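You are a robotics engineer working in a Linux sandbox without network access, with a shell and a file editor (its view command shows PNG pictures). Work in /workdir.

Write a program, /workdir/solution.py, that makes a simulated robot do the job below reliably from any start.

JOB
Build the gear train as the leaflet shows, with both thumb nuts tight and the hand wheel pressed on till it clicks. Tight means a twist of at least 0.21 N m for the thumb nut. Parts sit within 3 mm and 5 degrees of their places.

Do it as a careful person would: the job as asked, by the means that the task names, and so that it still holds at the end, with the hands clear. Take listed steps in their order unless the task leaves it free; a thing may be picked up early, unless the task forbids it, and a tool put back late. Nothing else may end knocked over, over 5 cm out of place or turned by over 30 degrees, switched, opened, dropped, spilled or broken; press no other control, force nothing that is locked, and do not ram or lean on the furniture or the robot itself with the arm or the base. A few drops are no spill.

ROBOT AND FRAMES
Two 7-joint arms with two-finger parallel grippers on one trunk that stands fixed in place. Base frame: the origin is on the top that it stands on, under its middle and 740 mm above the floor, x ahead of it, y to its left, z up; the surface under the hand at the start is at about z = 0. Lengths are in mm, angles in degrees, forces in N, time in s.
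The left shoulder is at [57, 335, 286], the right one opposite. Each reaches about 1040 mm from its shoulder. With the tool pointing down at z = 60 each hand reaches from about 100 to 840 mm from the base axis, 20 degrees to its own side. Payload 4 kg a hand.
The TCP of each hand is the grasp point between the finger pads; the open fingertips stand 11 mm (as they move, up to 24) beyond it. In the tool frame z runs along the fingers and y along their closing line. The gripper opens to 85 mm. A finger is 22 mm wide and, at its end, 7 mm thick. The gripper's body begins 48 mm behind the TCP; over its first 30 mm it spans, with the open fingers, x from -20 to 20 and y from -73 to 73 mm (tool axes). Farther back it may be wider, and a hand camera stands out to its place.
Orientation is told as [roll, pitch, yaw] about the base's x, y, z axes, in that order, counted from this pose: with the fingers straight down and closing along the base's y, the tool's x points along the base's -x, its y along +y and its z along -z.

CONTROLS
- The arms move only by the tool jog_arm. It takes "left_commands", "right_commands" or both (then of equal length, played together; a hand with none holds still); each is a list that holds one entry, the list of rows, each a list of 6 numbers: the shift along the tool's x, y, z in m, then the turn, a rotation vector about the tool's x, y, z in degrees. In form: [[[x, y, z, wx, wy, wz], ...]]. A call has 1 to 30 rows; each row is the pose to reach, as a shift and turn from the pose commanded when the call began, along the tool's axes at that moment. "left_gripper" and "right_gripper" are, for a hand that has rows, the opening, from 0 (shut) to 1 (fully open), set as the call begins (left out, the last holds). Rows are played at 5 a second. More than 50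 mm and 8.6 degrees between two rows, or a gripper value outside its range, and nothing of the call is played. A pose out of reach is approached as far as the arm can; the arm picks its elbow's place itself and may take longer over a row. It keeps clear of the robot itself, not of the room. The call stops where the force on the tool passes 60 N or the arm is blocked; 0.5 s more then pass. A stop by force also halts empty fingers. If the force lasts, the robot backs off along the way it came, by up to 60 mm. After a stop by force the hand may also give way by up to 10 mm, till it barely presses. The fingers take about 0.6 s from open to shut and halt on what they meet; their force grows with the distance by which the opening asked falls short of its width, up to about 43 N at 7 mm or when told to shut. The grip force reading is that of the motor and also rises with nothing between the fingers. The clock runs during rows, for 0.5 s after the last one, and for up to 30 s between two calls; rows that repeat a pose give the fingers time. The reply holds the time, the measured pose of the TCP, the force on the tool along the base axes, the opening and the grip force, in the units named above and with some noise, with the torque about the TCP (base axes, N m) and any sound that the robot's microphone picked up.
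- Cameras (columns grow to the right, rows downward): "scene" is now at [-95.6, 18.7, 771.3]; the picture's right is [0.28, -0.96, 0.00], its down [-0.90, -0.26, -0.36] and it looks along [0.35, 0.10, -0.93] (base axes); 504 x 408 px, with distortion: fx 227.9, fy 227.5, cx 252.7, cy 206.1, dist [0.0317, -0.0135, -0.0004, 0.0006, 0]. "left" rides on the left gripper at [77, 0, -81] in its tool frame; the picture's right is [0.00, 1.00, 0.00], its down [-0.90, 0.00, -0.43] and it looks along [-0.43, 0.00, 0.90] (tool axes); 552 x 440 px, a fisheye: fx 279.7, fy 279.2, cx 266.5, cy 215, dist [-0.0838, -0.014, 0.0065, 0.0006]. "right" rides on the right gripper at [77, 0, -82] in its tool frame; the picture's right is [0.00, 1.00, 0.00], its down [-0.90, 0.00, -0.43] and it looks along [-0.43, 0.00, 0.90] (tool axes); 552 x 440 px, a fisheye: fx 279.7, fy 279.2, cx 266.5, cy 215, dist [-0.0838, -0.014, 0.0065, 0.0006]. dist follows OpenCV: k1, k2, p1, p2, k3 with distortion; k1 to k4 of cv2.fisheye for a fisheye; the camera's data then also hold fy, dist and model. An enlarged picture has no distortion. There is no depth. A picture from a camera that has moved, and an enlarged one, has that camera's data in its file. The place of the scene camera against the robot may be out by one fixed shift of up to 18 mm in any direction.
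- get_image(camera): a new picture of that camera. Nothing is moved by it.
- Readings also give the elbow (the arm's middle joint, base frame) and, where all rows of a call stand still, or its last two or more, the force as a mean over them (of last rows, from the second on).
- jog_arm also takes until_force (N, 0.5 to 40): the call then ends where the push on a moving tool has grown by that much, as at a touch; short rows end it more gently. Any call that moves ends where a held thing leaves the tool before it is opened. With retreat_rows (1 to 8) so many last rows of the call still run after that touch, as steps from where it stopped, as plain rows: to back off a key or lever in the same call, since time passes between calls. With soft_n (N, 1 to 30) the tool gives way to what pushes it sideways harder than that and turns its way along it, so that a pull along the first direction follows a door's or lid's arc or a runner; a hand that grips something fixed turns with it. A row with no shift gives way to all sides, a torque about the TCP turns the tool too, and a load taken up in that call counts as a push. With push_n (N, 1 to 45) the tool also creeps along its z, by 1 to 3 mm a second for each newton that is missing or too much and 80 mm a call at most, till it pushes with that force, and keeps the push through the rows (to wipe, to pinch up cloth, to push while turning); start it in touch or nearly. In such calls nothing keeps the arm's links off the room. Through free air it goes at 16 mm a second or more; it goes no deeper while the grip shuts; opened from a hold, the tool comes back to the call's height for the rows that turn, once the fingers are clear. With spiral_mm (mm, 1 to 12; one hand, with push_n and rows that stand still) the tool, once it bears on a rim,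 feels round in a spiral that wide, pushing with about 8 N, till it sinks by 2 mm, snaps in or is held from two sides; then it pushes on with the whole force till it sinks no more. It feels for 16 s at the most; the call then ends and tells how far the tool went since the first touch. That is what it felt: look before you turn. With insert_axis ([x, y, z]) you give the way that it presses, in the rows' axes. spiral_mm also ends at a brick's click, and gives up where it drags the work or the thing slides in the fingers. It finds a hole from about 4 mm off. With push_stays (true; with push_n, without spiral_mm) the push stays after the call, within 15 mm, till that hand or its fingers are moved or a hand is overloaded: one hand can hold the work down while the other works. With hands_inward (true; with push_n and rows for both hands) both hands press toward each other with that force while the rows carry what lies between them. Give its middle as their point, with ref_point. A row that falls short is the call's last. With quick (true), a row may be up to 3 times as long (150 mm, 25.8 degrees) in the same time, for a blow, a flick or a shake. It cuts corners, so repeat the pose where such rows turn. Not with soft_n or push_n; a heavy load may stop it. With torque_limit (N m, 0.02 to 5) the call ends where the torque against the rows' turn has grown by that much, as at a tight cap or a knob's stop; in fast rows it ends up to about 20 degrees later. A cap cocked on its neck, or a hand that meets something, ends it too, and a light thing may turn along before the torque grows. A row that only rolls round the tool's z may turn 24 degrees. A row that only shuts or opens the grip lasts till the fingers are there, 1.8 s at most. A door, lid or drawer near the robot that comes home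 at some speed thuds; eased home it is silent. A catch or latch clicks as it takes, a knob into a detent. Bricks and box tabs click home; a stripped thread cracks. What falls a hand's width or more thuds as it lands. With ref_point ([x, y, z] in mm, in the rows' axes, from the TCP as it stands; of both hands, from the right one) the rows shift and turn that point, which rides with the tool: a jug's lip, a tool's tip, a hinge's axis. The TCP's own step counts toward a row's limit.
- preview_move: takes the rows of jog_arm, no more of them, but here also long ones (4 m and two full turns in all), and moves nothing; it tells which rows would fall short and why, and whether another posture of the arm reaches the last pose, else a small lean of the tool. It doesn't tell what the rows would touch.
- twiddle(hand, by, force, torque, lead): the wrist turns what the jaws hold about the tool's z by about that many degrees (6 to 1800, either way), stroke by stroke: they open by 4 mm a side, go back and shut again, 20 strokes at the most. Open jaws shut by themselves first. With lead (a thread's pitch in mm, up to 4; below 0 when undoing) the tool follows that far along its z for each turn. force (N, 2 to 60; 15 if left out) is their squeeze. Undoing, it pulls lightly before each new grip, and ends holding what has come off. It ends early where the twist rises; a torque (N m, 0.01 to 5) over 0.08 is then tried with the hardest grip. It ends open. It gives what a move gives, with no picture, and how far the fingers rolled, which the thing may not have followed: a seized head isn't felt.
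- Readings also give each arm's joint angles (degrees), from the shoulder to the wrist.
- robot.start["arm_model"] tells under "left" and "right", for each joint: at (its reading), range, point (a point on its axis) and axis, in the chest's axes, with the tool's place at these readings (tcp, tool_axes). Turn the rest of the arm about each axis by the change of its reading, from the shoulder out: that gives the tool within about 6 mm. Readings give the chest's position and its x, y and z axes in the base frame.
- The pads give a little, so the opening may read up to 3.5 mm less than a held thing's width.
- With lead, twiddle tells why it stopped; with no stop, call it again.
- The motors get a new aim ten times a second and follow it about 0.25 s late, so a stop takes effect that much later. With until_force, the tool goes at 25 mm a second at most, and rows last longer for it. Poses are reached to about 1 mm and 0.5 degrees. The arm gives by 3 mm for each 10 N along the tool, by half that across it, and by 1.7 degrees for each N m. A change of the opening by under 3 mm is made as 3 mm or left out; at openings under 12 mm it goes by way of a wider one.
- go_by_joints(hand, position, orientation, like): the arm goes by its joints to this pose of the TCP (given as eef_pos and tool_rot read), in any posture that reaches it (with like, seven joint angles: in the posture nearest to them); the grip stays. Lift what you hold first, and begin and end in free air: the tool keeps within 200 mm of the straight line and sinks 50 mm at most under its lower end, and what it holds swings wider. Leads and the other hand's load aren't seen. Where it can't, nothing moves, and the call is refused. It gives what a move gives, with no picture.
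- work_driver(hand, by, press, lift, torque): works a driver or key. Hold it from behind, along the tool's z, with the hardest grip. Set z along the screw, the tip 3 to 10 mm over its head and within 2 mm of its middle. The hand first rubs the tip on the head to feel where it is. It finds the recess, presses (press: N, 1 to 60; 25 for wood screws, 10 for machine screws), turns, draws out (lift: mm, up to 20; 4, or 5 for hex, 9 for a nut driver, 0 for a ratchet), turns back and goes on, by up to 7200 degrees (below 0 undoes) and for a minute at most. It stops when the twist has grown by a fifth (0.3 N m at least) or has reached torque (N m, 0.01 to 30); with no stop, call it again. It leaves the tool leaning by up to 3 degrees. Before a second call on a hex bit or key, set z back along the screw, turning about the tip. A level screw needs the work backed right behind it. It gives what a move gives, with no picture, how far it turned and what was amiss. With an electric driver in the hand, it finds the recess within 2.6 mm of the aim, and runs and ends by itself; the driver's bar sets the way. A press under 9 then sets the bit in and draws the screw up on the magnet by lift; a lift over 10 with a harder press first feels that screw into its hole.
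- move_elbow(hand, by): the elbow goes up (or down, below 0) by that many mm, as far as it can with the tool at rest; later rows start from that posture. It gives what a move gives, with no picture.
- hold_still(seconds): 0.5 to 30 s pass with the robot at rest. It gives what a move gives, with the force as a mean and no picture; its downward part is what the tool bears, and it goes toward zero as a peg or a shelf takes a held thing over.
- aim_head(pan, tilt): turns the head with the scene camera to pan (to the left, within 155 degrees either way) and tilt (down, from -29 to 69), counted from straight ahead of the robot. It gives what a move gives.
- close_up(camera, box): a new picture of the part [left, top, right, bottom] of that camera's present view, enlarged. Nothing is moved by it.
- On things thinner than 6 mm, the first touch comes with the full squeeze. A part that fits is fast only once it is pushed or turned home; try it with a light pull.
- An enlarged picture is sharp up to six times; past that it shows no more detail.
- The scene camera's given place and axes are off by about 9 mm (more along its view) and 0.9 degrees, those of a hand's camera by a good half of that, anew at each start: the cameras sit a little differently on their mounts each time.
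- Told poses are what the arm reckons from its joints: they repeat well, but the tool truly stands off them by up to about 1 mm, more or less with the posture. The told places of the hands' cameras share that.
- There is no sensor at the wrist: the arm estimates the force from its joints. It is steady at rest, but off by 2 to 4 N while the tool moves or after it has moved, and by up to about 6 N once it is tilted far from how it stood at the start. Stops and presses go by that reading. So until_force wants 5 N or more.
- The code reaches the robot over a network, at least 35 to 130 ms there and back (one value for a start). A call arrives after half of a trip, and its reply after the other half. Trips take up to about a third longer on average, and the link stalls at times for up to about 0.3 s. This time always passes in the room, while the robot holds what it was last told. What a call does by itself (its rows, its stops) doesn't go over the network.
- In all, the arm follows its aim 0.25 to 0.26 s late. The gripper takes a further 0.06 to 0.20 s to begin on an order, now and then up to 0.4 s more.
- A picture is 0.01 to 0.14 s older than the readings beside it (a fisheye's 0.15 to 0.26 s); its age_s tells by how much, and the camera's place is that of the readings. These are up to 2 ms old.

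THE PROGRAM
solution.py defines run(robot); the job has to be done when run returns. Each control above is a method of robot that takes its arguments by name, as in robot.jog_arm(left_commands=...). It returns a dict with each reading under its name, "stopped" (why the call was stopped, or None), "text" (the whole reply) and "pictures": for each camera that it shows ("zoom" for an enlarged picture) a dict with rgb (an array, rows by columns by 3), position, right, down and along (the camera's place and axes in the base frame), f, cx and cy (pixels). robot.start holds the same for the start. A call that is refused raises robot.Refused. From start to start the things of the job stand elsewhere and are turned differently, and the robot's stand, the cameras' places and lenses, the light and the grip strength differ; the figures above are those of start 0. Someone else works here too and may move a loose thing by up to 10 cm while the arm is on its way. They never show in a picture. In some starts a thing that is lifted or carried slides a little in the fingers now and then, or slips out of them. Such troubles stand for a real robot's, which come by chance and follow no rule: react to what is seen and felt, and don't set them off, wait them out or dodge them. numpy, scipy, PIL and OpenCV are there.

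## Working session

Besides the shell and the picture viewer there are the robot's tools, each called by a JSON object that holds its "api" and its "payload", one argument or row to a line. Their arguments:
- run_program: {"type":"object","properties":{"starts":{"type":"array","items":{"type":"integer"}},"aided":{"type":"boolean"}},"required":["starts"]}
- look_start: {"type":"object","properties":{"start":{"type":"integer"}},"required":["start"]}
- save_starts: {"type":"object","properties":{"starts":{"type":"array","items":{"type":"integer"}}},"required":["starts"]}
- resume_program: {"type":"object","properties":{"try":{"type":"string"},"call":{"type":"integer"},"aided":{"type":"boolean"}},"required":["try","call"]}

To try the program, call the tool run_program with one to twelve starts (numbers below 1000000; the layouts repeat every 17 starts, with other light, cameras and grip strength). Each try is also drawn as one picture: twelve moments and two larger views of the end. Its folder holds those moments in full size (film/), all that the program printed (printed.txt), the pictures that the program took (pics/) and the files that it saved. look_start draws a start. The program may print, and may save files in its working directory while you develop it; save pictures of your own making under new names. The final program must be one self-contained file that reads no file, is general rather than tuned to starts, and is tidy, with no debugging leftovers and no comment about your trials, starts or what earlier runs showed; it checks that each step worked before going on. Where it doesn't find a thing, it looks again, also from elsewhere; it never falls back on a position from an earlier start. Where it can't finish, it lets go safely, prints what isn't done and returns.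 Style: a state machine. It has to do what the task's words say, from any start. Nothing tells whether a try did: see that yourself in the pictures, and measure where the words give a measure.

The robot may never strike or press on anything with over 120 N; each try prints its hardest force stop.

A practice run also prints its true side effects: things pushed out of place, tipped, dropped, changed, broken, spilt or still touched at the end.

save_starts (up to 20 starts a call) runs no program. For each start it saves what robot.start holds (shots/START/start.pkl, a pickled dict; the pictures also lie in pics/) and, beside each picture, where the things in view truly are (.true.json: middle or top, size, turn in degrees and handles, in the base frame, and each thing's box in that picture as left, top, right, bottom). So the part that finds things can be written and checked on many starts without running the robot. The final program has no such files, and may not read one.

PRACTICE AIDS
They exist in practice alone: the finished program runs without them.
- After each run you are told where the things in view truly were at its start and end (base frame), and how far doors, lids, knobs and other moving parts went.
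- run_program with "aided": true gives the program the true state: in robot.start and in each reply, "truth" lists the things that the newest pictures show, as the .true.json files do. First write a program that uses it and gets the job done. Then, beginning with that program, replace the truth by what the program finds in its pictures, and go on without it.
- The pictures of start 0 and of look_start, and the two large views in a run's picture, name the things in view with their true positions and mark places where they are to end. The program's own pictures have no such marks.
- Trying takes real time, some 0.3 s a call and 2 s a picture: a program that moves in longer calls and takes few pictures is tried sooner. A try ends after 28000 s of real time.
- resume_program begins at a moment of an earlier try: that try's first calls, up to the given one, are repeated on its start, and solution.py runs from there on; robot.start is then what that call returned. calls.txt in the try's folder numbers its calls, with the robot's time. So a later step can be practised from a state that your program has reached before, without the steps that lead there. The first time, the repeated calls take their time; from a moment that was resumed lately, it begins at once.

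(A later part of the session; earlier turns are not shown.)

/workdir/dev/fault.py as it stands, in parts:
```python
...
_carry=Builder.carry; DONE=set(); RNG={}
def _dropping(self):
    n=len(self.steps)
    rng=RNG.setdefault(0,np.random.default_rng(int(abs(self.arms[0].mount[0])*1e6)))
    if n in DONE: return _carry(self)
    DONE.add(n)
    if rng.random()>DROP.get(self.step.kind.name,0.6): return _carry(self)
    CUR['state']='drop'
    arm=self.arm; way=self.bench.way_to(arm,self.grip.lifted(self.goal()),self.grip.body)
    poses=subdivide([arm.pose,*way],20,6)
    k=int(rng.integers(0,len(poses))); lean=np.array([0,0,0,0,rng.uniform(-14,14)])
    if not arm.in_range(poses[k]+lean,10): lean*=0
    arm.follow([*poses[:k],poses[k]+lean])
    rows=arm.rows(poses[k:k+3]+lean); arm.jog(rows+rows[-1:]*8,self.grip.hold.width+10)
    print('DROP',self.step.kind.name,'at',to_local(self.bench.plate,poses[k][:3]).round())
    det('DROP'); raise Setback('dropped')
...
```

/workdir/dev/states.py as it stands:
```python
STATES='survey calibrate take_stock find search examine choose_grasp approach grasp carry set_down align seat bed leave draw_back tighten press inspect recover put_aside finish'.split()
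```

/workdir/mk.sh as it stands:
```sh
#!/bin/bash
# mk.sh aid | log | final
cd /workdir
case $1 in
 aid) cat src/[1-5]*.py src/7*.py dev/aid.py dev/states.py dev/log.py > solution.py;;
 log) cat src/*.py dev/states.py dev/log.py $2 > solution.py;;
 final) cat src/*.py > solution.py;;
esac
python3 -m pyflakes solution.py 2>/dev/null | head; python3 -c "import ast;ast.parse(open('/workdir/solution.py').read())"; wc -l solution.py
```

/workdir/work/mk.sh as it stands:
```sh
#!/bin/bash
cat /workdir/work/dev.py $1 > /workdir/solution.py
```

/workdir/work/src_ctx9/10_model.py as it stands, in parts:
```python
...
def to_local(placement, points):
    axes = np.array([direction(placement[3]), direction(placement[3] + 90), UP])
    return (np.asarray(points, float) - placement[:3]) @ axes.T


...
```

{"api": "run_program", "payload": {
  "starts": [230,7,22,9]
}}

```text
start 230: the program ran to its end; ended at 65 s after 35 calls; force stops 0; side effects: none; picture: runs/038_start230/film.png
truly, at the start (base frame, mm): red gear middle [158.0, 223.0, 20.0], turned -38.0 degrees; yellow gear middle [384.0, 184.0, 20.0], turned 23.0 degrees; green gear middle [477.0, 246.0, 15.0], turned 128.0 degrees; short spacer middle [289.0, 264.0, 5.0], turned 56.0 degrees; blue pinion middle [179.0, 160.0, 32.0], turned 38.0 degrees; long pillar middle [272.0, -106.0, 21.0], turned -38.0 degrees; long pillar middle [185.0, -149.0, 21.0], turned 96.0 degrees; bearing bridge middle [290.0, -7.0, 19.0], turned -135.0 degrees; thumb nut middle [148.0, -239.0, 8.0], turned -17.0 degrees; thumb nut middle [-3.0, -268.0, 8.0], turned -29.0 degrees; hand wheel middle [64.0, 62.0, 11.0], turned -118.0 degrees; leaflet middle [436.0, -129.0, 133.0], turned -133.0 degrees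; cordless heat gun power switch middle [623.0, -385.0, 195.0], turned to -12.0 degrees (shut -12.0, open 12.0); cordless heat gun middle [605.0, -426.0, 99.0], turned -115.0 degrees; pliers middle [741.0, -175.0, 18.0], turned 45.0 degrees
truly, at the end (base frame, mm): red gear middle [158.0, 223.0, 20.0], turned -38.0 degrees; yellow gear middle [384.0, 184.0, 20.0], turned 23.0 degrees; green gear middle [477.0, 246.0, 15.0], turned 128.0 degrees; short spacer middle [289.0, 264.0, 5.0], turned 56.0 degrees; blue pinion middle [179.0, 160.0, 32.0], turned 38.0 degrees; long pillar middle [272.0, -106.0, 21.0], turned -38.0 degrees; long pillar middle [185.0, -149.0, 21.0], turned 96.0 degrees; bearing bridge middle [290.0, -7.0, 19.0], turned -135.0 degrees; thumb nut middle [148.0, -239.0, 8.0], turned -17.0 degrees; thumb nut middle [-3.0, -268.0, 8.0], turned -29.0 degrees; hand wheel middle [64.0, 62.0, 11.0], turned -118.0 degrees; filament spool middle [212.0, -806.0, 33.0], turned 45.0 degrees; build plate middle [404.0, -658.0, 20.0], turned 45.0 degrees
truly, parts that move: cordless heat gun power switch turns from -12 (shut) to 12 (open) degrees: -12 at the start, -12 to -12 on the way, -12 at the end
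left [-130.  -46.  -72.  100.  -43.   96. -120.] -> [-82.   9.  -3.  94.   0.  77.  -0.]
right [  7.  23. -33.  85.  13.  76. 139.] -> [-50.   9.  36.  96.  -6.  77.   7.]
[151.4 842.3 199.4  79.7  -0.1] [-79.  34.   2.  80.  -1.  66.   2.]
FLIP left survey
[150.3 842.2 200.   80.2  45.3] [-81.  19.  -1. 130.  -1. -13.   1.]
[143.7 802.5 200.2 160.1  45.2] [-13.  76.  99.  95. -39.  69. -55.]
[132.6 743.6 200.  159.8   0.3] [-72.  22.  11. 101.  -4.  58. -76.]
[133.2 743.9 199.5  80.2   0.2] [-85.  22.  -7. 101.   3.  58.  -3.]
parked [123.6 694.4 320.9  79.8  -0.3] [-85.   9.  -6.  94.   1.  77.  -0.]
[ 150.1 -842.3  200.   -80.1   -0.1] [-61.  36.  32.  81. -20.  69.  16.]
FLIP right survey
[ 149.6 -841.4  200.   -80.    45.3] [-100.   21.  -26.  129.  -34.  -17.   37.]
[ 143.8 -803.6  200.1    0.1   45.3] [-142.   60.  -72.   92.   13.   57.   80.]
[ 132.8 -743.4  199.6    0.1    0. ] [-89.  22. -12. 101.   5.  58.  75.]
[ 133.6 -743.8  200.2  -80.    -0.1] [-75.  22.   8. 101.  -4.  58.   4.]
parked [ 124.3 -693.7  319.9  -79.9   -0.1] [-72.   9.   9.  95.  -1.  77.   2.]
calls 31 elbow 385.1 cpu 2

start 7: the program ran to its end; ended at 33 s after 17 calls; force stops 0; side effects: none; picture: runs/038_start7/film.png
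truly, at the start (base frame, mm): red gear middle [462.0, 255.0, 20.0], turned -41.0 degrees; yellow gear middle [167.0, 189.0, 20.0], turned -60.0 degrees; green gear middle [321.0, 301.0, 15.0], turned -167.0 degrees; short spacer middle [576.0, 302.0, 5.0], turned -73.0 degrees; blue pinion middle [2.0, -109.0, 32.0], turned -71.0 degrees; long pillar middle [227.0, -84.0, 21.0], turned 13.0 degrees; long pillar middle [381.0, 2.0, 21.0], turned -177.0 degrees; bearing bridge middle [361.0, 64.0, 19.0], turned -135.0 degrees; thumb nut middle [233.0, 228.0, 8.0], turned -50.0 degrees; thumb nut middle [111.0, 112.0, 8.0], turned -78.0 degrees; hand wheel middle [209.0, -179.0, 11.0], turned -114.0 degrees; leaflet middle [508.0, -68.0, 133.0], turned -134.0 degrees; cordless heat gun power switch middle [694.0, -314.0, 195.0], turned to -12.0 degrees (shut -12.0, open 12.0); cordless heat gun middle [675.0, -355.0, 99.0], turned -115.0 degrees
truly, at the end (base frame, mm): red gear middle [462.0, 255.0, 20.0], turned -41.0 degrees; yellow gear middle [167.0, 189.0, 20.0], turned -60.0 degrees; green gear middle [321.0, 301.0, 15.0], turned -167.0 degrees; short spacer middle [576.0, 302.0, 5.0], turned -73.0 degrees; blue pinion middle [2.0, -109.0, 32.0], turned -71.0 degrees; long pillar middle [227.0, -84.0, 21.0], turned 13.0 degrees; long pillar middle [381.0, 2.0, 21.0], turned -177.0 degrees; bearing bridge middle [361.0, 64.0, 19.0], turned -135.0 degrees; thumb nut middle [233.0, 228.0, 8.0], turned -50.0 degrees; thumb nut middle [111.0, 112.0, 8.0], turned -78.0 degrees; hand wheel middle [209.0, -179.0, 11.0], turned -114.0 degrees; filament spool middle [283.0, -735.0, 33.0], turned 45.0 degrees
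truly, parts that move: cordless heat gun power switch turns from -12 (shut) to 12 (open) degrees: -12 at the start, -12 to -12 on the way, -12 at the end
left [116. -44.  74. 101.  42.  93. 134.] -> [-80.   9.   1.  95.  -0.  77.   1.]
right [ 24.  26. -17.  79.   8.  77. 139.] -> [-35.  11.  55.  96.  -9.  78.  12.]
calls 15 elbow 598.1 cpu 2

start 22: the program ran to its end; ended at 85 s after 38 calls; force stops 0; side effects: none; picture: runs/038_start22/film.png
truly, at the start (base frame, mm): red gear middle [225.0, 259.0, 20.0], turned 138.0 degrees; yellow gear middle [111.0, 8.0, 20.0], turned -75.0 degrees; green gear middle [180.0, 93.0, 15.0], turned 11.0 degrees; short spacer middle [188.0, -6.0, 5.0], turned 22.0 degrees; blue pinion middle [494.0, -470.0, 32.0], turned 149.0 degrees; long pillar middle [461.0, -84.0, 21.0], turned 92.0 degrees; long pillar middle [526.0, -210.0, 21.0], turned -161.0 degrees; bearing bridge middle [361.0, -64.0, 19.0], turned -45.0 degrees; thumb nut middle [497.0, -135.0, 8.0], turned 6.0 degrees; thumb nut middle [289.0, -270.0, 8.0], turned -140.0 degrees; hand wheel middle [246.0, -221.0, 11.0], turned 92.0 degrees; leaflet middle [540.0, 28.0, 133.0], turned -44.0 degrees; cordless heat gun power switch middle [738.0, 270.0, 195.0], turned to -12.0 degrees (shut -12.0, open 12.0)
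truly, at the end (base frame, mm): red gear middle [225.0, 259.0, 20.0], turned 138.0 degrees; yellow gear middle [111.0, 8.0, 20.0], turned -75.0 degrees; green gear middle [180.0, 93.0, 15.0], turned 11.0 degrees; short spacer middle [188.0, -6.0, 5.0], turned 22.0 degrees; blue pinion middle [494.0, -470.0, 32.0], turned 149.0 degrees; long pillar middle [461.0, -84.0, 21.0], turned 92.0 degrees; long pillar middle [526.0, -210.0, 21.0], turned -161.0 degrees; bearing bridge middle [361.0, -64.0, 19.0], turned -45.0 degrees; thumb nut middle [497.0, -135.0, 8.0], turned 6.0 degrees; thumb nut middle [289.0, -270.0, 8.0], turned -140.0 degrees; hand wheel middle [246.0, -221.0, 11.0], turned 92.0 degrees
truly, parts that move: cordless heat gun power switch turns from -12 (shut) to 12 (open) degrees: -12 at the start, -12 to -12 on the way, -12 at the end
left [ 36.  30.  -8.  54.   4.  96. 138.] -> [-42.  10.  45.  95.  -7.  78.   9.]
right [116. -31.  72. 103.  30.  88. 132.] -> [-79.   9.   2.  95.  -0.  76.   1.]
[149.8 843.8 200.1  79.8  -0. ] [-58.  37.  39.  81. -24.  70.  20.]
FLIP left survey
[149.5 841.5 199.7  79.9  45. ] [-96.  20. -20. 129. -27. -15.  29.]
[144.1 803.1 199.6 160.   44.9] [ -50.   37.    6.   94. -138.  -70.   53.]
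[133.2 743.5 199.4 160.    0.3] [ -89.   22.  -12.  101. -174.  -58.   94.]
[133.  743.6 199.6  79.9   0. ] [-117.   33.  -57.  100. -150.  -64.  151.]
parked [123.9 694.4 320.1  79.9  -0.2] [-82.   9.  -2.  94.   1.  77.  -0.]
[ 150.5 -841.9  199.2  -79.7   -0.1] [-79.  34.   2.  80.  -1.  66.   1.]
FLIP right survey
[ 149.8 -842.5  199.5  -80.1   44.9] [-82.  19.  -2. 129.  -2. -13.   2.]
[ 144.  -802.1  200.1    0.    45. ] [-144.   76.  -94.   92.   39.   66.   58.]
[ 133.  -744.1  200.3    0.2    0. ] [-91.  22. -15. 100.   7.  58.  74.]
[ 133.3 -743.3  199.4  -80.2    0. ] [-77.  21.   5. 101.  -2.  58.   2.]
parked [ 123.9 -693.9  320.3  -80.1    0. ] [-75.   8.   6.  95.  -1.  77.   1.]
calls 34 elbow 393.0 cpu 2

start 9: the program ran to its end; ended at 24 s after 13 calls; force stops 0; side effects: none; picture: runs/038_start9/film.png
truly, at the start (base frame, mm): red gear middle [158.0, 223.0, 20.0], turned -38.0 degrees; yellow gear middle [384.0, 184.0, 20.0], turned 23.0 degrees; green gear middle [477.0, 246.0, 15.0], turned 128.0 degrees; short spacer middle [289.0, 264.0, 5.0], turned 56.0 degrees; blue pinion middle [179.0, 160.0, 32.0], turned 38.0 degrees; long pillar middle [272.0, -106.0, 21.0], turned -38.0 degrees; long pillar middle [185.0, -149.0, 21.0], turned 96.0 degrees; bearing bridge middle [290.0, -7.0, 19.0], turned -135.0 degrees; thumb nut middle [148.0, -239.0, 8.0], turned -17.0 degrees; thumb nut middle [-3.0, -268.0, 8.0], turned -29.0 degrees; hand wheel middle [64.0, 62.0, 11.0], turned -118.0 degrees; leaflet middle [436.0, -129.0, 133.0], turned -133.0 degrees; cordless heat gun power switch middle [623.0, -385.0, 195.0], turned to -12.0 degrees (shut -12.0, open 12.0)
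truly, at the end (base frame, mm): red gear middle [158.0, 223.0, 20.0], turned -38.0 degrees; yellow gear middle [384.0, 184.0, 20.0], turned 23.0 degrees; green gear middle [477.0, 246.0, 15.0], turned 128.0 degrees; short spacer middle [289.0, 264.0, 5.0], turned 56.0 degrees; blue pinion middle [179.0, 160.0, 32.0], turned 38.0 degrees; long pillar middle [272.0, -106.0, 21.0], turned -38.0 degrees; long pillar middle [185.0, -149.0, 21.0], turned 96.0 degrees; bearing bridge middle [290.0, -7.0, 19.0], turned -135.0 degrees; thumb nut middle [148.0, -239.0, 8.0], turned -17.0 degrees; thumb nut middle [-3.0, -268.0, 8.0], turned -29.0 degrees; hand wheel middle [64.0, 62.0, 11.0], turned -118.0 degrees; filament spool middle [212.0, -806.0, 33.0], turned 45.0 degrees; build plate middle [404.0, -658.0, 20.0], turned 45.0 degrees
truly, parts that move: cordless heat gun power switch turns from -12 (shut) to 12 (open) degrees: -12 at the start, -12 to -12 on the way, -12 at the end
left [-47.  38. -93.  86.  38.  96. 137.] -> [-108.   11.  -33.   94.    6.   77.   -7.]
right [ 36.  17.  -8.  89.   2.  74. 135.] -> [-37.  11.  53.  96.  -9.  78.  11.]
calls 11 elbow 680.8 cpu 2
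```

```bash
cd /workdir; python3 - <<'E'
s=open('/workdir/dev/fault.py').read()
s=s.replace("k=int(rng.integers(0,len(poses))); lean=np.array([0,0,0,0,rng.uniform(-14,14)])","loc=to_local(self.bench.plate,poses[:,:3]); ks=[i for i,p in enumerate(loc) if not OVER or abs(p[0])<130 and -50<p[1]<100]\n    if not ks: DONE.discard(n); CUR['state']='carry'; return _carry(self)\n    k=int(rng.choice(ks)); lean=np.array([0,0,0,0,rng.uniform(-14,14)*(not OVER)])")
s+="OVER=False\n"
open('/workdir/dev/fault.py','w').write(s)
E
cat > dev/fault6.py <<'E'

OVER=True
DROP={'red gear':.6,'yellow gear':.6,'green gear':.6,'short spacer':.6,'blue pinion':.6,'long pillar':.5,'bearing bridge':0,'thumb nut':.5,'hand wheel':.7}
E
./mk.sh log "dev/fault.py dev/fault6.py"
```

```text
2147 solution.py
```

{"api": "run_program", "payload": {
  "starts": [242,243,244,245,246,247,248,249,250,251],
  "aided": true
}}

```text
start 242: the program ran to its end; ended at 1457 s after 1008 calls; force stops 0; side effects: none; picture: runs/039_start242/film.png
truly, at the start (base frame, mm): red gear middle [162.0, -274.0, 20.0], turned -42.0 degrees; yellow gear middle [89.0, 84.0, 20.0], turned -88.0 degrees; green gear middle [197.0, -17.0, 15.0], turned 115.0 degrees; short spacer middle [26.0, -138.0, 5.0], turned 18.0 degrees; blue pinion middle [181.0, -183.0, 32.0], turned -146.0 degrees; long pillar middle [518.0, -190.0, 21.0], turned -30.0 degrees; long pillar middle [342.0, -377.0, 21.0], turned 58.0 degrees; bearing bridge middle [361.0, -134.0, 19.0], turned -45.0 degrees; thumb nut middle [451.0, -156.0, 8.0], turned -128.0 degrees; thumb nut middle [411.0, -451.0, 8.0], turned 109.0 degrees; hand wheel middle [579.0, -322.0, 11.0], turned 166.0 degrees; leaflet middle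 [501.0, 6.0, 133.0], turned -45.0 degrees; cordless heat gun power switch middle [738.0, 199.0, 195.0], turned to -12.0 degrees (shut -12.0, open 12.0)
truly, at the end (base frame, mm): red gear middle [262.0, -156.0, 32.0], turned 98.0 degrees; yellow gear middle [288.0, -182.0, 32.0], turned -121.0 degrees; green gear middle [313.0, -207.0, 37.0], turned 147.0 degrees; short spacer middle [313.0, -207.0, 17.0], turned 63.0 degrees; blue pinion middle [339.0, -232.0, 44.0], turned 128.0 degrees; long pillar middle [231.0, -125.0, 31.0], turned -135.0 degrees; long pillar middle [370.0, -264.0, 31.0], turned 127.0 degrees; bearing bridge middle [301.0, -195.0, 56.0], turned -45.0 degrees; thumb nut middle [231.0, -125.0, 74.0], turned -40.0 degrees; thumb nut middle [370.0, -264.0, 74.0], turned 76.0 degrees; hand wheel middle [339.0, -232.0, 77.0], turned -48.0 degrees
truly, parts that move: cordless heat gun power switch turns from -12 (shut) to 12 (open) degrees: -12 at the start, -12 to -12 on the way, -12 at the end
DROP red gear at [-53. -19. 135.]
red gear: it is not on its pin
S E M E M E R E DROP yellow gear at [-72.  33. 144.]
E DROP blue pinion at [ 38.  -8. 164.]
blue pinion: it is not on its pin
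E M E R E DROP long pillar at [  5.  -7. 137.]
E SLIDE long pillar carry [ 0.7 -1.8 -0.4] 0
E R DROP thumb nut at [ 98.  -0. 124.]
thumb nut: it is not home
DROP hand wheel at [ 90.  16. 127.]
hand wheel: it is not on its pin
E Rt E R E calls 816 elbow 428.1 cpu 54

start 243: the program ran to its end; ended at 1801 s after 1297 calls; force stops 0; side effects: none; picture: runs/039_start243/film.png
truly, at the start (base frame, mm): red gear middle [225.0, 259.0, 20.0], turned 138.0 degrees; yellow gear middle [111.0, 8.0, 20.0], turned -75.0 degrees; green gear middle [180.0, 93.0, 15.0], turned 11.0 degrees; short spacer middle [188.0, -6.0, 5.0], turned 22.0 degrees; blue pinion middle [494.0, -470.0, 32.0], turned 149.0 degrees; long pillar middle [461.0, -84.0, 21.0], turned 92.0 degrees; long pillar middle [526.0, -210.0, 21.0], turned -161.0 degrees; bearing bridge middle [361.0, -64.0, 19.0], turned -45.0 degrees; thumb nut middle [497.0, -135.0, 8.0], turned 6.0 degrees; thumb nut middle [289.0, -270.0, 8.0], turned -140.0 degrees; hand wheel middle [246.0, -221.0, 11.0], turned 92.0 degrees; leaflet middle [540.0, 28.0, 133.0], turned -44.0 degrees; cordless heat gun power switch middle [738.0, 270.0, 195.0], turned to -12.0 degrees (shut -12.0, open 12.0); cordless heat gun middle [779.0, 251.0, 99.0], turned -25.0 degrees; pliers middle [528.0, 388.0, 18.0], turned 135.0 degrees
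truly, at the end (base frame, mm): red gear middle [262.0, -86.0, 32.0], turned 34.0 degrees; yellow gear middle [288.0, -111.0, 32.0], turned -59.0 degrees; green gear middle [276.0, -12.0, 19.0], turned -60.0 degrees; short spacer middle [314.0, -137.0, 17.0], turned 76.0 degrees; blue pinion middle [339.0, -162.0, 44.0], turned 126.0 degrees; long pillar middle [370.0, -193.0, 31.0], turned -133.0 degrees; long pillar middle [231.0, -54.0, 31.0], turned -40.0 degrees; bearing bridge middle [301.0, -124.0, 56.0], turned -45.0 degrees; thumb nut middle [370.0, -193.0, 74.0], turned 169.0 degrees; thumb nut middle [231.0, -54.0, 74.0], turned -113.0 degrees; hand wheel middle [339.0, -162.0, 77.0], turned -63.0 degrees
truly, parts that move: cordless heat gun power switch turns from -12 (shut) to 12 (open) degrees: -12 at the start, -12 to -12 on the way, -12 at the end
DROP red gear at [-129.   60.  136.]
E M E M E R E short spacer: the fingers closed to 0.0 mm
S E E DROP green gear at [-95.  57. 144.]
E Rt green gear: the fingers met something on the way down
E green gear: the fingers met something on the way down
E Rt green gear: the fingers met something on the way down
E Rt green gear: the fingers met something on the way down
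E green gear: the fingers met something on the way down
E Rt green gear: the fingers met something on the way down
FAILED green gear
E SLIDE blue pinion align [ 0.4 -1.9 -0.8] 0
DROP long pillar at [-83.  11. 137.]
long pillar: it is not on its pin
E E R DROP long pillar at [ 97.   0. 137.]
S DROP thumb nut at [120.  60. 124.]
E Rt DROP hand wheel at [ 50. -18. 128.]
hand wheel: it is not on its pin
E R E R E calls 1031 elbow 399.0 cpu 74

start 244: the program ran to its end; ended at 1637 s after 1164 calls; force stops 1, the hardest at 60 N; side effects: none; picture: runs/039_start244/film.png
truly, at the start (base frame, mm): red gear middle [170.0, 12.0, 20.0], turned -139.0 degrees; yellow gear middle [136.0, 109.0, 20.0], turned -8.0 degrees; green gear middle [112.0, -138.0, 15.0], turned 133.0 degrees; short spacer middle [295.0, 3.0, 5.0], turned 40.0 degrees; blue pinion middle [419.0, -112.0, 32.0], turned 53.0 degrees; long pillar middle [287.0, -352.0, 21.0], turned 14.0 degrees; long pillar middle [502.0, -244.0, 21.0], turned 163.0 degrees; bearing bridge middle [361.0, -134.0, 19.0], turned -45.0 degrees; thumb nut middle [376.0, -324.0, 8.0], turned -39.0 degrees; thumb nut middle [198.0, -261.0, 8.0], turned -158.0 degrees; hand wheel middle [445.0, -514.0, 11.0], turned 26.0 degrees; leaflet middle [501.0, 6.0, 133.0], turned -45.0 degrees; cordless heat gun power switch middle [738.0, 199.0, 195.0], turned to -12.0 degrees (shut -12.0, open 12.0)
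truly, at the end (base frame, mm): red gear middle [262.0, -156.0, 32.0], turned -102.0 degrees; yellow gear middle [288.0, -182.0, 32.0], turned -109.0 degrees; green gear middle [314.0, -207.0, 37.0], turned -167.0 degrees; short spacer middle [313.0, -207.0, 17.0], turned 121.0 degrees; blue pinion middle [343.0, -148.0, 13.0], turned -107.0 degrees; long pillar middle [232.0, -125.0, 31.0], turned 26.0 degrees; long pillar middle [370.0, -264.0, 31.0], turned 106.0 degrees; bearing bridge middle [258.0, -215.0, 40.0], turned -74.0 degrees; thumb nut middle [211.0, -655.0, 8.0], turned 116.0 degrees; thumb nut middle [307.0, -148.0, 18.0], turned -137.0 degrees; hand wheel middle [453.0, -182.0, 17.0], turned -46.0 degrees
truly, parts that move: cordless heat gun power switch turns from -12 (shut) to 12 (open) degrees: -12 at the start, -12 to -12 on the way, -12 at the end
DROP yellow gear at [-53.  23. 144.]
yellow gear: it is not on its pin
E M E R E S DROP blue pinion at [ 46.  36. 164.]
blue pinion: it is not on its pin
E M blue pinion: the fingers closed to 41.2 mm
E M blue pinion: the fingers closed to 41.2 mm
E M blue pinion: the fingers closed to 40.8 mm
E M blue pinion: the fingers closed to 40.8 mm
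E M blue pinion: the fingers closed to 41.2 mm
E M blue pinion: the fingers closed to 40.8 mm
FAILED blue pinion
E E DROP thumb nut at [-98.  -0. 125.]
thumb nut: it is not home
hand wheel: it is not home
hand wheel: it is not home
hand wheel: it is not home
hand wheel: it is not home
hand wheel: it is not home
hand wheel: it is not home
hand wheel: the fingers closed to 40.8 mm
FAILED hand wheel
calls 967 elbow 446.9 cpu 60

start 245: the program ran to its end; ended at 2097 s after 1354 calls; force stops 0; side effects: none; picture: runs/039_start245/film.png
truly, at the start (base frame, mm): red gear middle [462.0, 255.0, 20.0], turned -41.0 degrees; yellow gear middle [167.0, 189.0, 20.0], turned -60.0 degrees; green gear middle [321.0, 301.0, 15.0], turned -167.0 degrees; short spacer middle [576.0, 302.0, 5.0], turned -73.0 degrees; blue pinion middle [2.0, -109.0, 32.0], turned -71.0 degrees; long pillar middle [227.0, -84.0, 21.0], turned 13.0 degrees; long pillar middle [381.0, 2.0, 21.0], turned -177.0 degrees; bearing bridge middle [361.0, 64.0, 19.0], turned -135.0 degrees; thumb nut middle [233.0, 228.0, 8.0], turned -50.0 degrees; thumb nut middle [111.0, 112.0, 8.0], turned -78.0 degrees; hand wheel middle [209.0, -179.0, 11.0], turned -114.0 degrees; leaflet middle [508.0, -68.0, 133.0], turned -134.0 degrees
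truly, at the end (base frame, mm): 
truly, parts that move: cordless heat gun power switch turns from -12 (shut) to 12 (open) degrees: -12 at the start, -12 to -12 on the way, -12 at the end
DROP red gear at [-82.   3. 136.]
red gear: it is not on its pin
E R E DROP short spacer at [-47.  31. 124.]
S E S E short spacer: it is nowhere to be seen
S FAILED short spacer
E DROP green gear at [ 18.  -0. 143.]
DROP blue pinion at [ 88.  10. 164.]
blue pinion: it is not on its pin
E M E M E R E DROP long pillar at [-86.  14. 137.]
long pillar: it is not on its pin
E E long pillar: it is not on its pin
E long pillar: the right arm fell short
E R E S E S E long pillar: it is nowhere to be seen
S FAILED long pillar
Not done: long pillar, bearing bridge, thumb nut, thumb nut, hand wheel
calls 1060 elbow 337.1 cpu 98

start 246: the program ran to its end; ended at 1531 s after 975 calls; force stops 0; side effects: none; picture: runs/039_start246/film.png
truly, at the start (base frame, mm): red gear middle [467.0, 246.0, 20.0], turned -90.0 degrees; yellow gear middle [352.0, 276.0, 20.0], turned 71.0 degrees; green gear middle [164.0, 104.0, 15.0], turned 132.0 degrees; short spacer middle [649.0, 197.0, 5.0], turned 16.0 degrees; blue pinion middle [208.0, 150.0, 32.0], turned -31.0 degrees; long pillar middle [26.0, -81.0, 21.0], turned 120.0 degrees; long pillar middle [131.0, 26.0, 21.0], turned -67.0 degrees; bearing bridge middle [361.0, 64.0, 19.0], turned -135.0 degrees; thumb nut middle [241.0, -138.0, 8.0], turned -116.0 degrees; thumb nut middle [290.0, -89.0, 8.0], turned -94.0 degrees; hand wheel middle [30.0, -206.0, 11.0], turned 131.0 degrees; leaflet middle [506.0, -79.0, 133.0], turned -136.0 degrees; cordless heat gun power switch middle [694.0, -314.0, 195.0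], turned to -12.0 degrees (shut -12.0, open 12.0)
truly, at the end (base frame, mm): red gear middle [339.0, 162.0, 32.0], turned -32.0 degrees; yellow gear middle [313.0, 137.0, 32.0], turned 161.0 degrees; green gear middle [288.0, 111.0, 37.0], turned 106.0 degrees; short spacer middle [288.0, 111.0, 17.0], turned 48.0 degrees; blue pinion middle [262.0, 86.0, 44.0], turned -24.0 degrees; bearing bridge middle [301.0, 124.0, 56.0], turned -135.0 degrees; thumb nut middle [231.0, 54.0, 74.0], turned -171.0 degrees; thumb nut middle [370.0, 193.0, 74.0], turned -174.0 degrees; hand wheel middle [262.0, 86.0, 77.0], turned -154.0 degrees; filament spool middle [283.0, -735.0, 33.0], turned 45.0 degrees
truly, parts that move: cordless heat gun power switch turns from -12 (shut) to 12 (open) degrees: -12 at the start, -12 to -12 on the way, -12 at the end
E DROP yellow gear at [-64. -19. 144.]
E DROP blue pinion at [ 50. -50. 164.]
E M E R E S DROP thumb nut at [118.  22. 124.]
thumb nut: it is not on its pin
E R thumb nut: the fingers closed to 23.1 mm
E R thumb nut: the fingers closed to 0.0 mm
E R thumb nut: the fingers closed to 23.9 mm
E R thumb nut: the fingers closed to 0.0 mm
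E R E calls 799 elbow 335.1 cpu 42

start 247: the program ran to its end; ended at 1310 s after 953 calls; force stops 0; side effects: none; picture: runs/039_start247/film.png
truly, at the start (base frame, mm): red gear middle [158.0, 223.0, 20.0], turned -38.0 degrees; yellow gear middle [384.0, 184.0, 20.0], turned 23.0 degrees; green gear middle [477.0, 246.0, 15.0], turned 128.0 degrees; short spacer middle [289.0, 264.0, 5.0], turned 56.0 degrees; blue pinion middle [179.0, 160.0, 32.0], turned 38.0 degrees; long pillar middle [272.0, -106.0, 21.0], turned -38.0 degrees; long pillar middle [185.0, -149.0, 21.0], turned 96.0 degrees; bearing bridge middle [290.0, -7.0, 19.0], turned -135.0 degrees; thumb nut middle [148.0, -239.0, 8.0], turned -17.0 degrees; thumb nut middle [-3.0, -268.0, 8.0], turned -29.0 degrees; hand wheel middle [64.0, 62.0, 11.0], turned -118.0 degrees; leaflet middle [436.0, -129.0, 133.0], turned -133.0 degrees; cordless heat gun power switch middle [623.0, -385.0, 195.0], turned to -12.0 degrees (shut -12.0, open 12.0)
truly, at the end (base frame, mm): red gear middle [268.0, 91.0, 32.0], turned 0.0 degrees; yellow gear middle [243.0, 66.0, 32.0], turned 60.0 degrees; green gear middle [217.0, 40.0, 35.0], turned 162.0 degrees; short spacer middle [226.0, 243.0, 7.0], turned 100.0 degrees; blue pinion middle [192.0, 15.0, 44.0], turned -28.0 degrees; long pillar middle [283.0, -19.0, 43.0], turned -66.0 degrees; long pillar middle [299.0, 122.0, 31.0], turned -144.0 degrees; bearing bridge middle [290.0, -8.0, 19.0], turned -135.0 degrees; thumb nut middle [148.0, -239.0, 8.0], turned -17.0 degrees; thumb nut middle [-3.0, -268.0, 8.0], turned -29.0 degrees; hand wheel middle [64.0, 62.0, 11.0], turned -118.0 degrees; filament spool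 middle [212.0, -806.0, 33.0], turned 45.0 degrees; build plate middle [404.0, -658.0, 20.0], turned 45.0 degrees
truly, parts that move: cordless heat gun power switch turns from -12 (shut) to 12 (open) degrees: -12 at the start, -12 to -12 on the way, -12 at the end
DROP red gear at [-55. -19. 137.]
red gear: it is not on its pin
E DROP yellow gear at [-36.   2. 144.]
yellow gear: it is not on its pin
E R Rt E DROP short spacer at [-34. -27. 124.]
E R E short spacer: no arm can take the short spacer
short spacer: no arm can take the short spacer
short spacer: no arm can take the short spacer
short spacer: no arm can take the short spacer
short spacer: no arm can take the short spacer
short spacer: no arm can take the short spacer
short spacer: no arm can take the short spacer
short spacer: no arm can take the short spacer
FAILED short spacer
E DROP green gear at [-23.  15. 143.]
green gear: it is not on its pin
E M E R E E R DROP long pillar at [ 13.  89. 137.]
E E long pillar: no arm can take the long pillar
long pillar: no arm can take the long pillar
long pillar: no arm can take the long pillar
long pillar: no arm can take the long pillar
long pillar: no arm can take the long pillar
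long pillar: no arm can take the long pillar
long pillar: no arm can take the long pillar
long pillar: no arm can take the long pillar
long pillar: no arm can take the long pillar
long pillar: no arm can take the long pillar
FAILED long pillar
Not done: long pillar, bearing bridge, thumb nut, thumb nut, hand wheel
calls 783 elbow 362.9 cpu 78

start 248: the program ran to its end; ended at 2426 s after 1595 calls; force stops 0; side effects: none; picture: runs/039_start248/film.png
truly, at the start (base frame, mm): red gear middle [502.0, 298.0, 20.0], turned 93.0 degrees; yellow gear middle [233.0, 219.0, 20.0], turned -130.0 degrees; green gear middle [238.0, 407.0, 15.0], turned -33.0 degrees; short spacer middle [498.0, 159.0, 5.0], turned 54.0 degrees; blue pinion middle [136.0, 41.0, 32.0], turned 164.0 degrees; long pillar middle [437.0, 53.0, 21.0], turned -146.0 degrees; long pillar middle [18.0, -114.0, 21.0], turned 17.0 degrees; bearing bridge middle [361.0, 64.0, 19.0], turned -135.0 degrees; thumb nut middle [254.0, -81.0, 8.0], turned -105.0 degrees; thumb nut middle [87.0, -27.0, 8.0], turned 71.0 degrees; hand wheel middle [199.0, -107.0, 11.0], turned 41.0 degrees; leaflet middle [501.0, -77.0, 133.0], turned -135.0 degrees; cordless heat gun power switch middle [694.0, -314.0, 195.0], turned to -12.0 degrees (shut -12.0, open 12.0)
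truly, at the end (base frame, mm): red gear middle [339.0, 162.0, 32.0], turned 149.0 degrees; yellow gear middle [313.0, 136.0, 32.0], turned 56.0 degrees; green gear middle [82.0, 262.0, 15.0], turned -81.0 degrees; short spacer middle [354.0, 203.0, 15.0], turned -158.0 degrees; blue pinion middle [262.0, 86.0, 44.0], turned 126.0 degrees; long pillar middle [370.0, 193.0, 31.0], turned 143.0 degrees; long pillar middle [231.0, 54.0, 31.0], turned 7.0 degrees; bearing bridge middle [301.0, 123.0, 56.0], turned -135.0 degrees; thumb nut middle [231.0, 54.0, 74.0], turned -90.0 degrees; thumb nut middle [370.0, 193.0, 74.0], turned 25.0 degrees; hand wheel middle [262.0, 86.0, 77.0], turned 40.0 degrees; filament spool middle [283.0, -735.0, 33.0], turned 45.0 degrees
truly, parts that move: cordless heat gun power switch turns from -12 (shut) to 12 (open) degrees: -12 at the start, -12 to -12 on the way, -12 at the end
DROP red gear at [-120.   16.  136.]
E DROP yellow gear at [-17. -18. 144.]
yellow gear: it is not on its pin
E DROP short spacer at [-97.  72. 124.]
S E E S E S E E S E S E E S E S E S E short spacer: it is nowhere to be seen
S FAILED short spacer
E E DROP green gear at [-19. -40. 143.]
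E green gear: no arm can take the green gear
M green gear: the fingers closed to 46.0 mm
E M green gear: the right arm was stopped in row 5 (right hand): the held thing left the tool
E green gear: the right arm fell short
green gear: the right arm fell short
green gear: the right arm fell short
green gear: the right arm fell short
FAILED green gear
E DROP long pillar at [ 98.   0. 136.]
thumb nut: it is not on its pin
E E E R DROP hand wheel at [119.  33. 128.]
S E hand wheel: the right arm fell short
E R E calls 1255 elbow 305.8 cpu 94

start 249: the program ran to its end; ended at 1452 s after 995 calls; force stops 0; side effects: gt knob on the floor; picture: runs/039_start249/film.png
truly, at the start (base frame, mm): red gear middle [122.0, 182.0, 20.0], turned 4.0 degrees; yellow gear middle [198.0, 262.0, 20.0], turned -30.0 degrees; green gear middle [313.0, 367.0, 15.0], turned -124.0 degrees; short spacer middle [400.0, 30.0, 5.0], turned 129.0 degrees; blue pinion middle [43.0, -180.0, 32.0], turned -162.0 degrees; long pillar middle [258.0, 217.0, 21.0], turned -69.0 degrees; long pillar middle [184.0, -25.0, 27.0], turned -92.0 degrees; bearing bridge middle [361.0, 64.0, 19.0], turned -135.0 degrees; thumb nut middle [365.0, -15.0, 8.0], turned -70.0 degrees; thumb nut middle [263.0, -201.0, 8.0], turned 24.0 degrees; hand wheel middle [98.0, 98.0, 11.0], turned -178.0 degrees; leaflet middle [514.0, -68.0, 133.0], turned -134.0 degrees
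truly, at the end (base frame, mm): red gear middle [339.0, 162.0, 32.0], turned 77.0 degrees; yellow gear middle [313.0, 137.0, 32.0], turned -59.0 degrees; green gear middle [288.0, 111.0, 37.0], turned -105.0 degrees; short spacer middle [288.0, 111.0, 17.0], turned 56.0 degrees; long pillar middle [370.0, 193.0, 31.0], turned 157.0 degrees; long pillar middle [231.0, 55.0, 31.0], turned -78.0 degrees; bearing bridge middle [300.0, 123.0, 56.0], turned -135.0 degrees; thumb nut middle [231.0, 54.0, 74.0], turned 2.0 degrees; thumb nut middle [370.0, 193.0, 74.0], turned -171.0 degrees; hand wheel middle [516.0, 295.0, -725.0], turned 151.0 degrees; filament spool middle [283.0, -735.0, 33.0], turned 45.0 degrees
truly, parts that move: cordless heat gun power switch turns from -12 (shut) to 12 (open) degrees: -12 at the start, -12 to -12 on the way, -12 at the end
DROP red gear at [-16. -46. 136.]
E M S E Mt E R E DROP long pillar at [-94. -19. 137.]
long pillar: it is not on its pin
E DROP long pillar at [ 99.   0. 137.]
DROP thumb nut at [-86.  11. 124.]
thumb nut: it is not on its pin
E E Rt E DROP hand wheel at [ 66. -14. 127.]
hand wheel: it is not on its pin
hand wheel: it is nowhere to be seen
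S FAILED hand wheel
calls 790 elbow 335.9 cpu 53

start 250: the program ran to its end; ended at 1480 s after 1026 calls; force stops 0; side effects: none; picture: runs/039_start250/film.png
truly, at the start (base frame, mm): red gear middle [421.0, 345.0, 20.0], turned -49.0 degrees; yellow gear middle [459.0, 427.0, 20.0], turned -180.0 degrees; green gear middle [258.0, 262.0, 15.0], turned 114.0 degrees; short spacer middle [423.0, 266.0, 5.0], turned 136.0 degrees; blue pinion middle [187.0, 177.0, 32.0], turned -10.0 degrees; long pillar middle [102.0, 121.0, 21.0], turned 4.0 degrees; long pillar middle [366.0, -14.0, 21.0], turned -68.0 degrees; bearing bridge middle [361.0, 64.0, 19.0], turned -135.0 degrees; thumb nut middle [432.0, 49.0, 8.0], turned 48.0 degrees; thumb nut middle [283.0, -65.0, 8.0], turned -13.0 degrees; hand wheel middle [113.0, -3.0, 11.0], turned -171.0 degrees; leaflet middle [501.0, -77.0, 133.0], turned -135.0 degrees
truly, at the end (base frame, mm): red gear middle [339.0, 162.0, 32.0], turned -62.0 degrees; yellow gear middle [313.0, 136.0, 32.0], turned -136.0 degrees; green gear middle [288.0, 111.0, 35.0], turned 78.0 degrees; short spacer middle [354.0, 169.0, 25.0], turned -133.0 degrees; blue pinion middle [262.0, 85.0, 44.0], turned -38.0 degrees; long pillar middle [370.0, 193.0, 31.0], turned -30.0 degrees; long pillar middle [231.0, 54.0, 31.0], turned -73.0 degrees; bearing bridge middle [301.0, 123.0, 56.0], turned -135.0 degrees; thumb nut middle [370.0, 193.0, 74.0], turned -27.0 degrees; thumb nut middle [231.0, 54.0, 74.0], turned -43.0 degrees; hand wheel middle [262.0, 85.0, 77.0], turned -155.0 degrees; filament spool middle [283.0, -735.0, 33.0], turned 45.0 degrees
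truly, parts that move: cordless heat gun power switch turns from -12 (shut) to 12 (open) degrees: -12 at the start, -12 to -12 on the way, -12 at the end
DROP red gear at [-73.  -4. 136.]
red gear: it is not on its pin
E DROP short spacer at [-65.   8. 124.]
S E S E S E short spacer: it is nowhere to be seen
S FAILED short spacer
E DROP long pillar at [-71.  26. 137.]
long pillar: it is not on its pin
E E M DROP long pillar at [-98.  50. 141.]
E Mt E R E DROP hand wheel at [ 54.   0. 127.]
hand wheel: it is not home
calls 810 elbow 451.1 cpu 67

start 251: the program ran to its end; ended at 1497 s after 1032 calls; force stops 0; side effects: none; picture: runs/039_start251/film.png
truly, at the start (base frame, mm): red gear middle [413.0, 397.0, 20.0], turned -112.0 degrees; yellow gear middle [524.0, 175.0, 20.0], turned -134.0 degrees; green gear middle [425.0, 261.0, 15.0], turned 136.0 degrees; short spacer middle [497.0, 238.0, 5.0], turned -7.0 degrees; blue pinion middle [107.0, -203.0, 32.0], turned -163.0 degrees; long pillar middle [267.0, -60.0, 21.0], turned 31.0 degrees; long pillar middle [144.0, -152.0, 21.0], turned -119.0 degrees; bearing bridge middle [361.0, 64.0, 19.0], turned -135.0 degrees; thumb nut middle [226.0, -97.0, 8.0], turned -119.0 degrees; thumb nut middle [123.0, 34.0, 8.0], turned -50.0 degrees; hand wheel middle [195.0, 163.0, 11.0], turned -32.0 degrees; leaflet middle [417.0, -105.0, 133.0], turned -137.0 degrees; cordless heat gun power switch middle [694.0, -314.0, 195.0], turned to -12.0 degrees (shut -12.0, open 12.0)
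truly, at the end (base frame, mm): red gear middle [339.0, 162.0, 32.0], turned -80.0 degrees; yellow gear middle [313.0, 136.0, 32.0], turned -65.0 degrees; green gear middle [288.0, 111.0, 37.0], turned -133.0 degrees; short spacer middle [287.0, 111.0, 17.0], turned 81.0 degrees; blue pinion middle [263.0, 85.0, 44.0], turned 167.0 degrees; long pillar middle [231.0, 54.0, 31.0], turned 158.0 degrees; long pillar middle [370.0, 193.0, 31.0], turned 0.0 degrees; bearing bridge middle [300.0, 124.0, 56.0], turned -135.0 degrees; thumb nut middle [231.0, 54.0, 74.0], turned -44.0 degrees; thumb nut middle [370.0, 193.0, 74.0], turned -64.0 degrees; hand wheel middle [263.0, 85.0, 77.0], turned -62.0 degrees; filament spool middle [283.0, -735.0, 33.0], turned 45.0 degrees
truly, parts that move: cordless heat gun power switch turns from -12 (shut) to 12 (open) degrees: -12 at the start, -12 to -12 on the way, -12 at the end; rotary tool power switch turns from -12 (shut) to 12 (open) degrees: -12 at the start, -12 to -12 on the way, -12 at the end
DROP short spacer at [-51.  32. 123.]
E Rt short spacer: the fingers closed to 0.0 mm
E Rt E DROP green gear at [-47.   8. 144.]
E R E R E R E SLIDE green gear carry [ 22.9 -34.9  96.3] 2
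green gear: the left arm was stopped in row 6 (left hand): the held thing left the tool
E DROP blue pinion at [ 88.  19. 165.]
blue pinion: it is not on its pin
E DROP long pillar at [-26.  30. 137.]
E E M S E M M S E M DROP long pillar at [-103.   69.  130.]
E R E calls 831 elbow 330.8 cpu 49
```

```bash
cd /workdir; cat work/d.sh; grep -n -B7 "SETBACK the right arm fell short" runs/039_start248/detail.txt runs/039_start245/detail.txt | grep -v "  preview" | cut -d/ -f3- | cut -c11-290 | head -60
```

```text
#!/bin/bash
# d.sh RUN PATTERN before after [nth] [width]
f=/workdir/runs/$1/detail.txt; n=$(grep -n "$2" $f | sed -n "${5:-1}p" | cut -d: -f1)
sed -n "$((n-$3)),$((n+$4))p" $f | grep -v "${X:-preview\|move_elbow\|parked}" | sed "s/{'[a-z]*_gripper': [0-9.]*}//; s/  */ /g; s/the force on the tool changed.*commanded p/TOUCH/" | cut -c1-${6:-180}
-921-  plan right [ 84.4 260.4  -0. ] [314.7 -30.   21.5  15.   16.    0.    0. ] 65 [174.1 208.5   0. ]
-922-APPROACH green gear cpu 71
-923-  754 1507.0 r [142.1 143.1 128.   44.1 -18.2] w31.2/0 F[-1.9 -1.3  1.9] {'right_gripper': 0.36470588235294116}   | [82.0, 262.0, 15.0] rel [  72.7 -127.6   94.6] tilt 0 z [0.0, 30.0]
-924-  755 1511.1 r [ 89.9 254.1 127.8 -45.3 -30. ] w31.2/0 F[1.  0.6 2. ] {'right_gripper': 0.36470588235294116}   | [82.0, 262.0, 15.0] rel [ 46.7   0.1 103.3] tilt 0 z [0.0, 30.0]
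-925-   pic 190 right
-926-  758 1513.3 r [ 90.1 253.8 128.2 -45.4 -30.1] w31.2/0 F[0.4 0.4 1.5]   ['right hand out of reach, approached as far as the arm can: row 1 (row 1: the arm would mee'] | [82.0, 262.0, 15.0] rel [ 46.8   0.2 103.7] tilt 0 z [0.0, 30.0]
-927-  759 1514.1 r [ 90.1 253.8 128.2 -45.4 -30.1] w31.2/0 F[0.5 0.5 1.5]   ['right hand out of reach, approached as far as the arm can: row 1 (row 1: the arm would mee'] | [82.0, 262.0, 15.0] rel [ 46.8   0.2 103.7] tilt 0 z [0.0, 30.0]
:928:SETBACK the right arm fell short

-959-APPROACH green gear cpu 73
-960-   move_elbow [-42.3  10.5  46.2  95.6  -7.9  77.5   9.7]  
-962-  775 1538.6 r [ 467.8 -381.1  317.2  -65.   -13. ] w30.8/0 F[-0.7  0.6  3.5] {'right_gripper': 0.36470588235294116}   | [82.0, 262.0, 15.0] rel [-658.8   77.1  462.4] tilt 0 z [0.0, 30.0]
-963-  776 1542.4 r [293.5  40.9 318.6 -52.1 -24.1] w30.8/0 F[-0.3 -1.3  1.6] {'right_gripper': 0.36470588235294116}   | [82.0, 262.0, 15.0] rel [-153.8   30.2  401.5] tilt 0 z [0.0, 30.0]
-964-  777 1546.2 r [ 89.1 252.8 134.1 -45.1 -30.2] w30.8/0 F[0.6 0.1 2.5] {'right_gripper': 0.36470588235294116}  ['right hand out of reach, approached as far as the arm can: row 15 (row 15: the arm would m'] | [82.0, 262.0, 15.0] rel [ 49.9  -1.6 108.7] tilt 0 z [0.0, 30.0]
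-965-  778 1546.9 r [ 88.9 253.7 133.5 -45.2 -30.2] w30.8/0 F[-0.1 -0.3  2.4] {'right_gripper': 0.36470588235294116}  ['right hand out of reach, approached as far as the arm can: row 1 (row 1: the arm would mee'] | [82.0, 262.0, 15.0] rel [ 50.3  -1.  107.8] tilt 0 z [0.0, 30.0]
:966:SETBACK the right arm fell short

-998-  792 1569.0 r [ 466.1 -380.1  319.1  -65.   -13. ] w30.8/0 F[-0.9  0.8  1.2] {'right_gripper': 0.36470588235294116}   | [82.0, 262.0, 15.0] rel [-656.8   77.6  463.6] tilt 0 z [0.0, 30.0]
-999-  793 1572.7 r [293.9  40.6 317.2 -52.  -24.2] w30.8/0 F[ 0.3 -0.5  3.2] {'right_gripper': 0.36470588235294116}   | [82.0, 262.0, 15.0] rel [-154.2   30.7  400.6] tilt 0 z [0.0, 30.0]
-1000-  794 1577.1 r [ 89.3 253.9 131.6 -45.3 -30.1] w30.8/0 F[0.4 1.9 2.4] {'right_gripper': 0.36470588235294116}  ['right hand out of reach, approached as far as the arm can: row 15 (row 15: the arm would m'] | [82.0, 262.0, 15.0] rel [ 49.1  -0.5 106.3] tilt 0 z [0.0, 30.0]
-1001-   pic 203 right
-1002-  797 1579.3 r [ 88.5 253.8 130.9 -45.3 -30.1] w30.8/0 F[1.5 0.9 2.8]   ['right hand out of reach, approached as far as the arm can: row 1 (row 1: the arm would mee'] | [82.0, 262.0, 15.0] rel [ 49.1  -1.1 105.5] tilt 0 z [0.0, 30.0]
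-1003-  798 1580.1 r [ 88.5 253.9 131.1 -45.2 -30.1] w30.8/0 F[1.5 0.9 2.8]   ['right hand out of reach, approached as far as the arm can: row 1 (row 1: the arm would mee'] | [82.0, 262.0, 15.0] rel [ 49.3  -1.1 105.6] tilt 0 z [0.0, 30.0]
:1004:SETBACK the right arm fell short

-1033-APPROACH green gear cpu 77
-1034-   move_elbow [-42.3   9.9  45.6  96.1  -7.3  76.9   9.1]  
-1036-  812 1602.8 r [ 467.8 -381.3  319.5  -65.3  -12.8] w30.8/0 F[-0.6 -0.5  2.4] {'right_gripper': 0.36470588235294116}   | [82.0, 262.0, 15.0] rel [-659.7   80.9  462.3] tilt 0 z [0.0, 30.0]
-1037-  813 1606.7 r [292.5  40.3 318.1 -52.1 -23.9] w30.8/0 F[-1.1  0.2  2.7] {'right_gripper': 0.36470588235294116}   | [82.0, 262.0, 15.0] rel [-155.4   31.5  400.2] tilt 0 z [0.0, 30.0]
-1038-  814 1610.4 r [ 87.4 252.2 133.1 -45.  -30.3] w30.8/0 F[-0.9  1.1  2.3] {'right_gripper': 0.36470588235294116}  ['right hand out of reach, approached as far as the arm can: row 15 (row 15: the arm would m'] | [82.0, 262.0, 15.0] rel [ 50.3  -2.9 107.4] tilt 0 z [0.0, 30.0]
-1039-  815 1611.2 r [ 87.3 252.  133.5 -45.  -30.3] w30.8/0 F[-1.   1.1  2.3] {'right_gripper': 0.36470588235294116}  ['right hand out of reach, approached as far as the arm can: row 1 (row 1: the arm would mee'] | [82.0, 262.0, 15.0] rel [ 50.5  -3.2 107.8] tilt 0 z [0.0, 30.0]
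:1040:SETBACK the right arm fell short

-1511-   pic 278 right
-1512-   part hand wheel [63.2  2.4  0. ] yaw 0 tilt -0 q 0.98 checked | err [ 2.2 -3.6 -4. ] tilt 56
-1513-GRASP hand wheel cpu 91
-1514-  1172 2274.7 r [ 69.3   2.2  71.   -0.  -30. ] w51.2/0 F[1.1 0.  4. ]    | [61.0, 6.0, 15.0] rel [20.8 -3.9 52.6] tilt 56 z [-11.0, 41.0]
-1515-  1173 2277.5 r [ 69.2   2.3  31.6  -0.  -30. ] w51.2/0 F[-0.9 -1.5  3.9] {'until_force': 9.0}   | [61.0, 6.0, 15.0] rel [ 1.2 -3.7 18.5] tilt 56 z [-11.0, 41.0]
-1516-  1174 2279.2 r [ 69.2   2.4  31.8  -0.1 -30. ] w36.5/38 F[-1.  -1.7  4.5] {'right_gripper': 0.0}   | [61.0, 5.0, 15.0] rel [ 1.3 -2.6 18.7] tilt 56 z [-11.0, 41.0]
-1517-  1175 2280.1 r [ 70.3   2.3  34.6  -0.2 -29.7] w36.5/38 F[ 1.4  1.2 -3. ]   ['right hand out of reach, approached as far as the arm can: row 1 (row 1: the arm would mee'] | [62.0, 5.0, 18.0] rel [ 1.  -2.7 18.5] tilt 55 z [-8.0, 43.0]
:1518:SETBACK the right arm fell short

-922-  755 1450.0 r [368.9 176.3 101.4  59.3  -0.1] w34.6/0 F[ 0.2  1.8 -0.7]    
-923-  756 1453.0 r [368.6 176.2  61.4  59.3  -0.1] w34.6/0 F[ 0.1  0.9 -0.4] {'until_force': 9.0}   
-924-  757 1454.8 r [364.7 175.8  61.8  59.7  -0.4] w18.7/39 F[-4.  -2.8  2.5] {'right_gripper': 0.0}   
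-925-  758 1456.3 r [368.  175.7 136.9  59.3  -0.1] w16.9/39 F[-0.1  0.6 -0.5]    
-926-CARRY long pillar cpu 69
-927-  759 1457.8 r [372.7 183.6 138.2  43.9  -1.1] w16.9/39 F[-0.4 -9.1  3.7]    
-928-  760 1458.8 r [373.8 186.3 138.5  43.8  -0.6] w17.3/39 F[  3.2 -15.7   4.5]    
:929:SETBACK the right arm fell short
```

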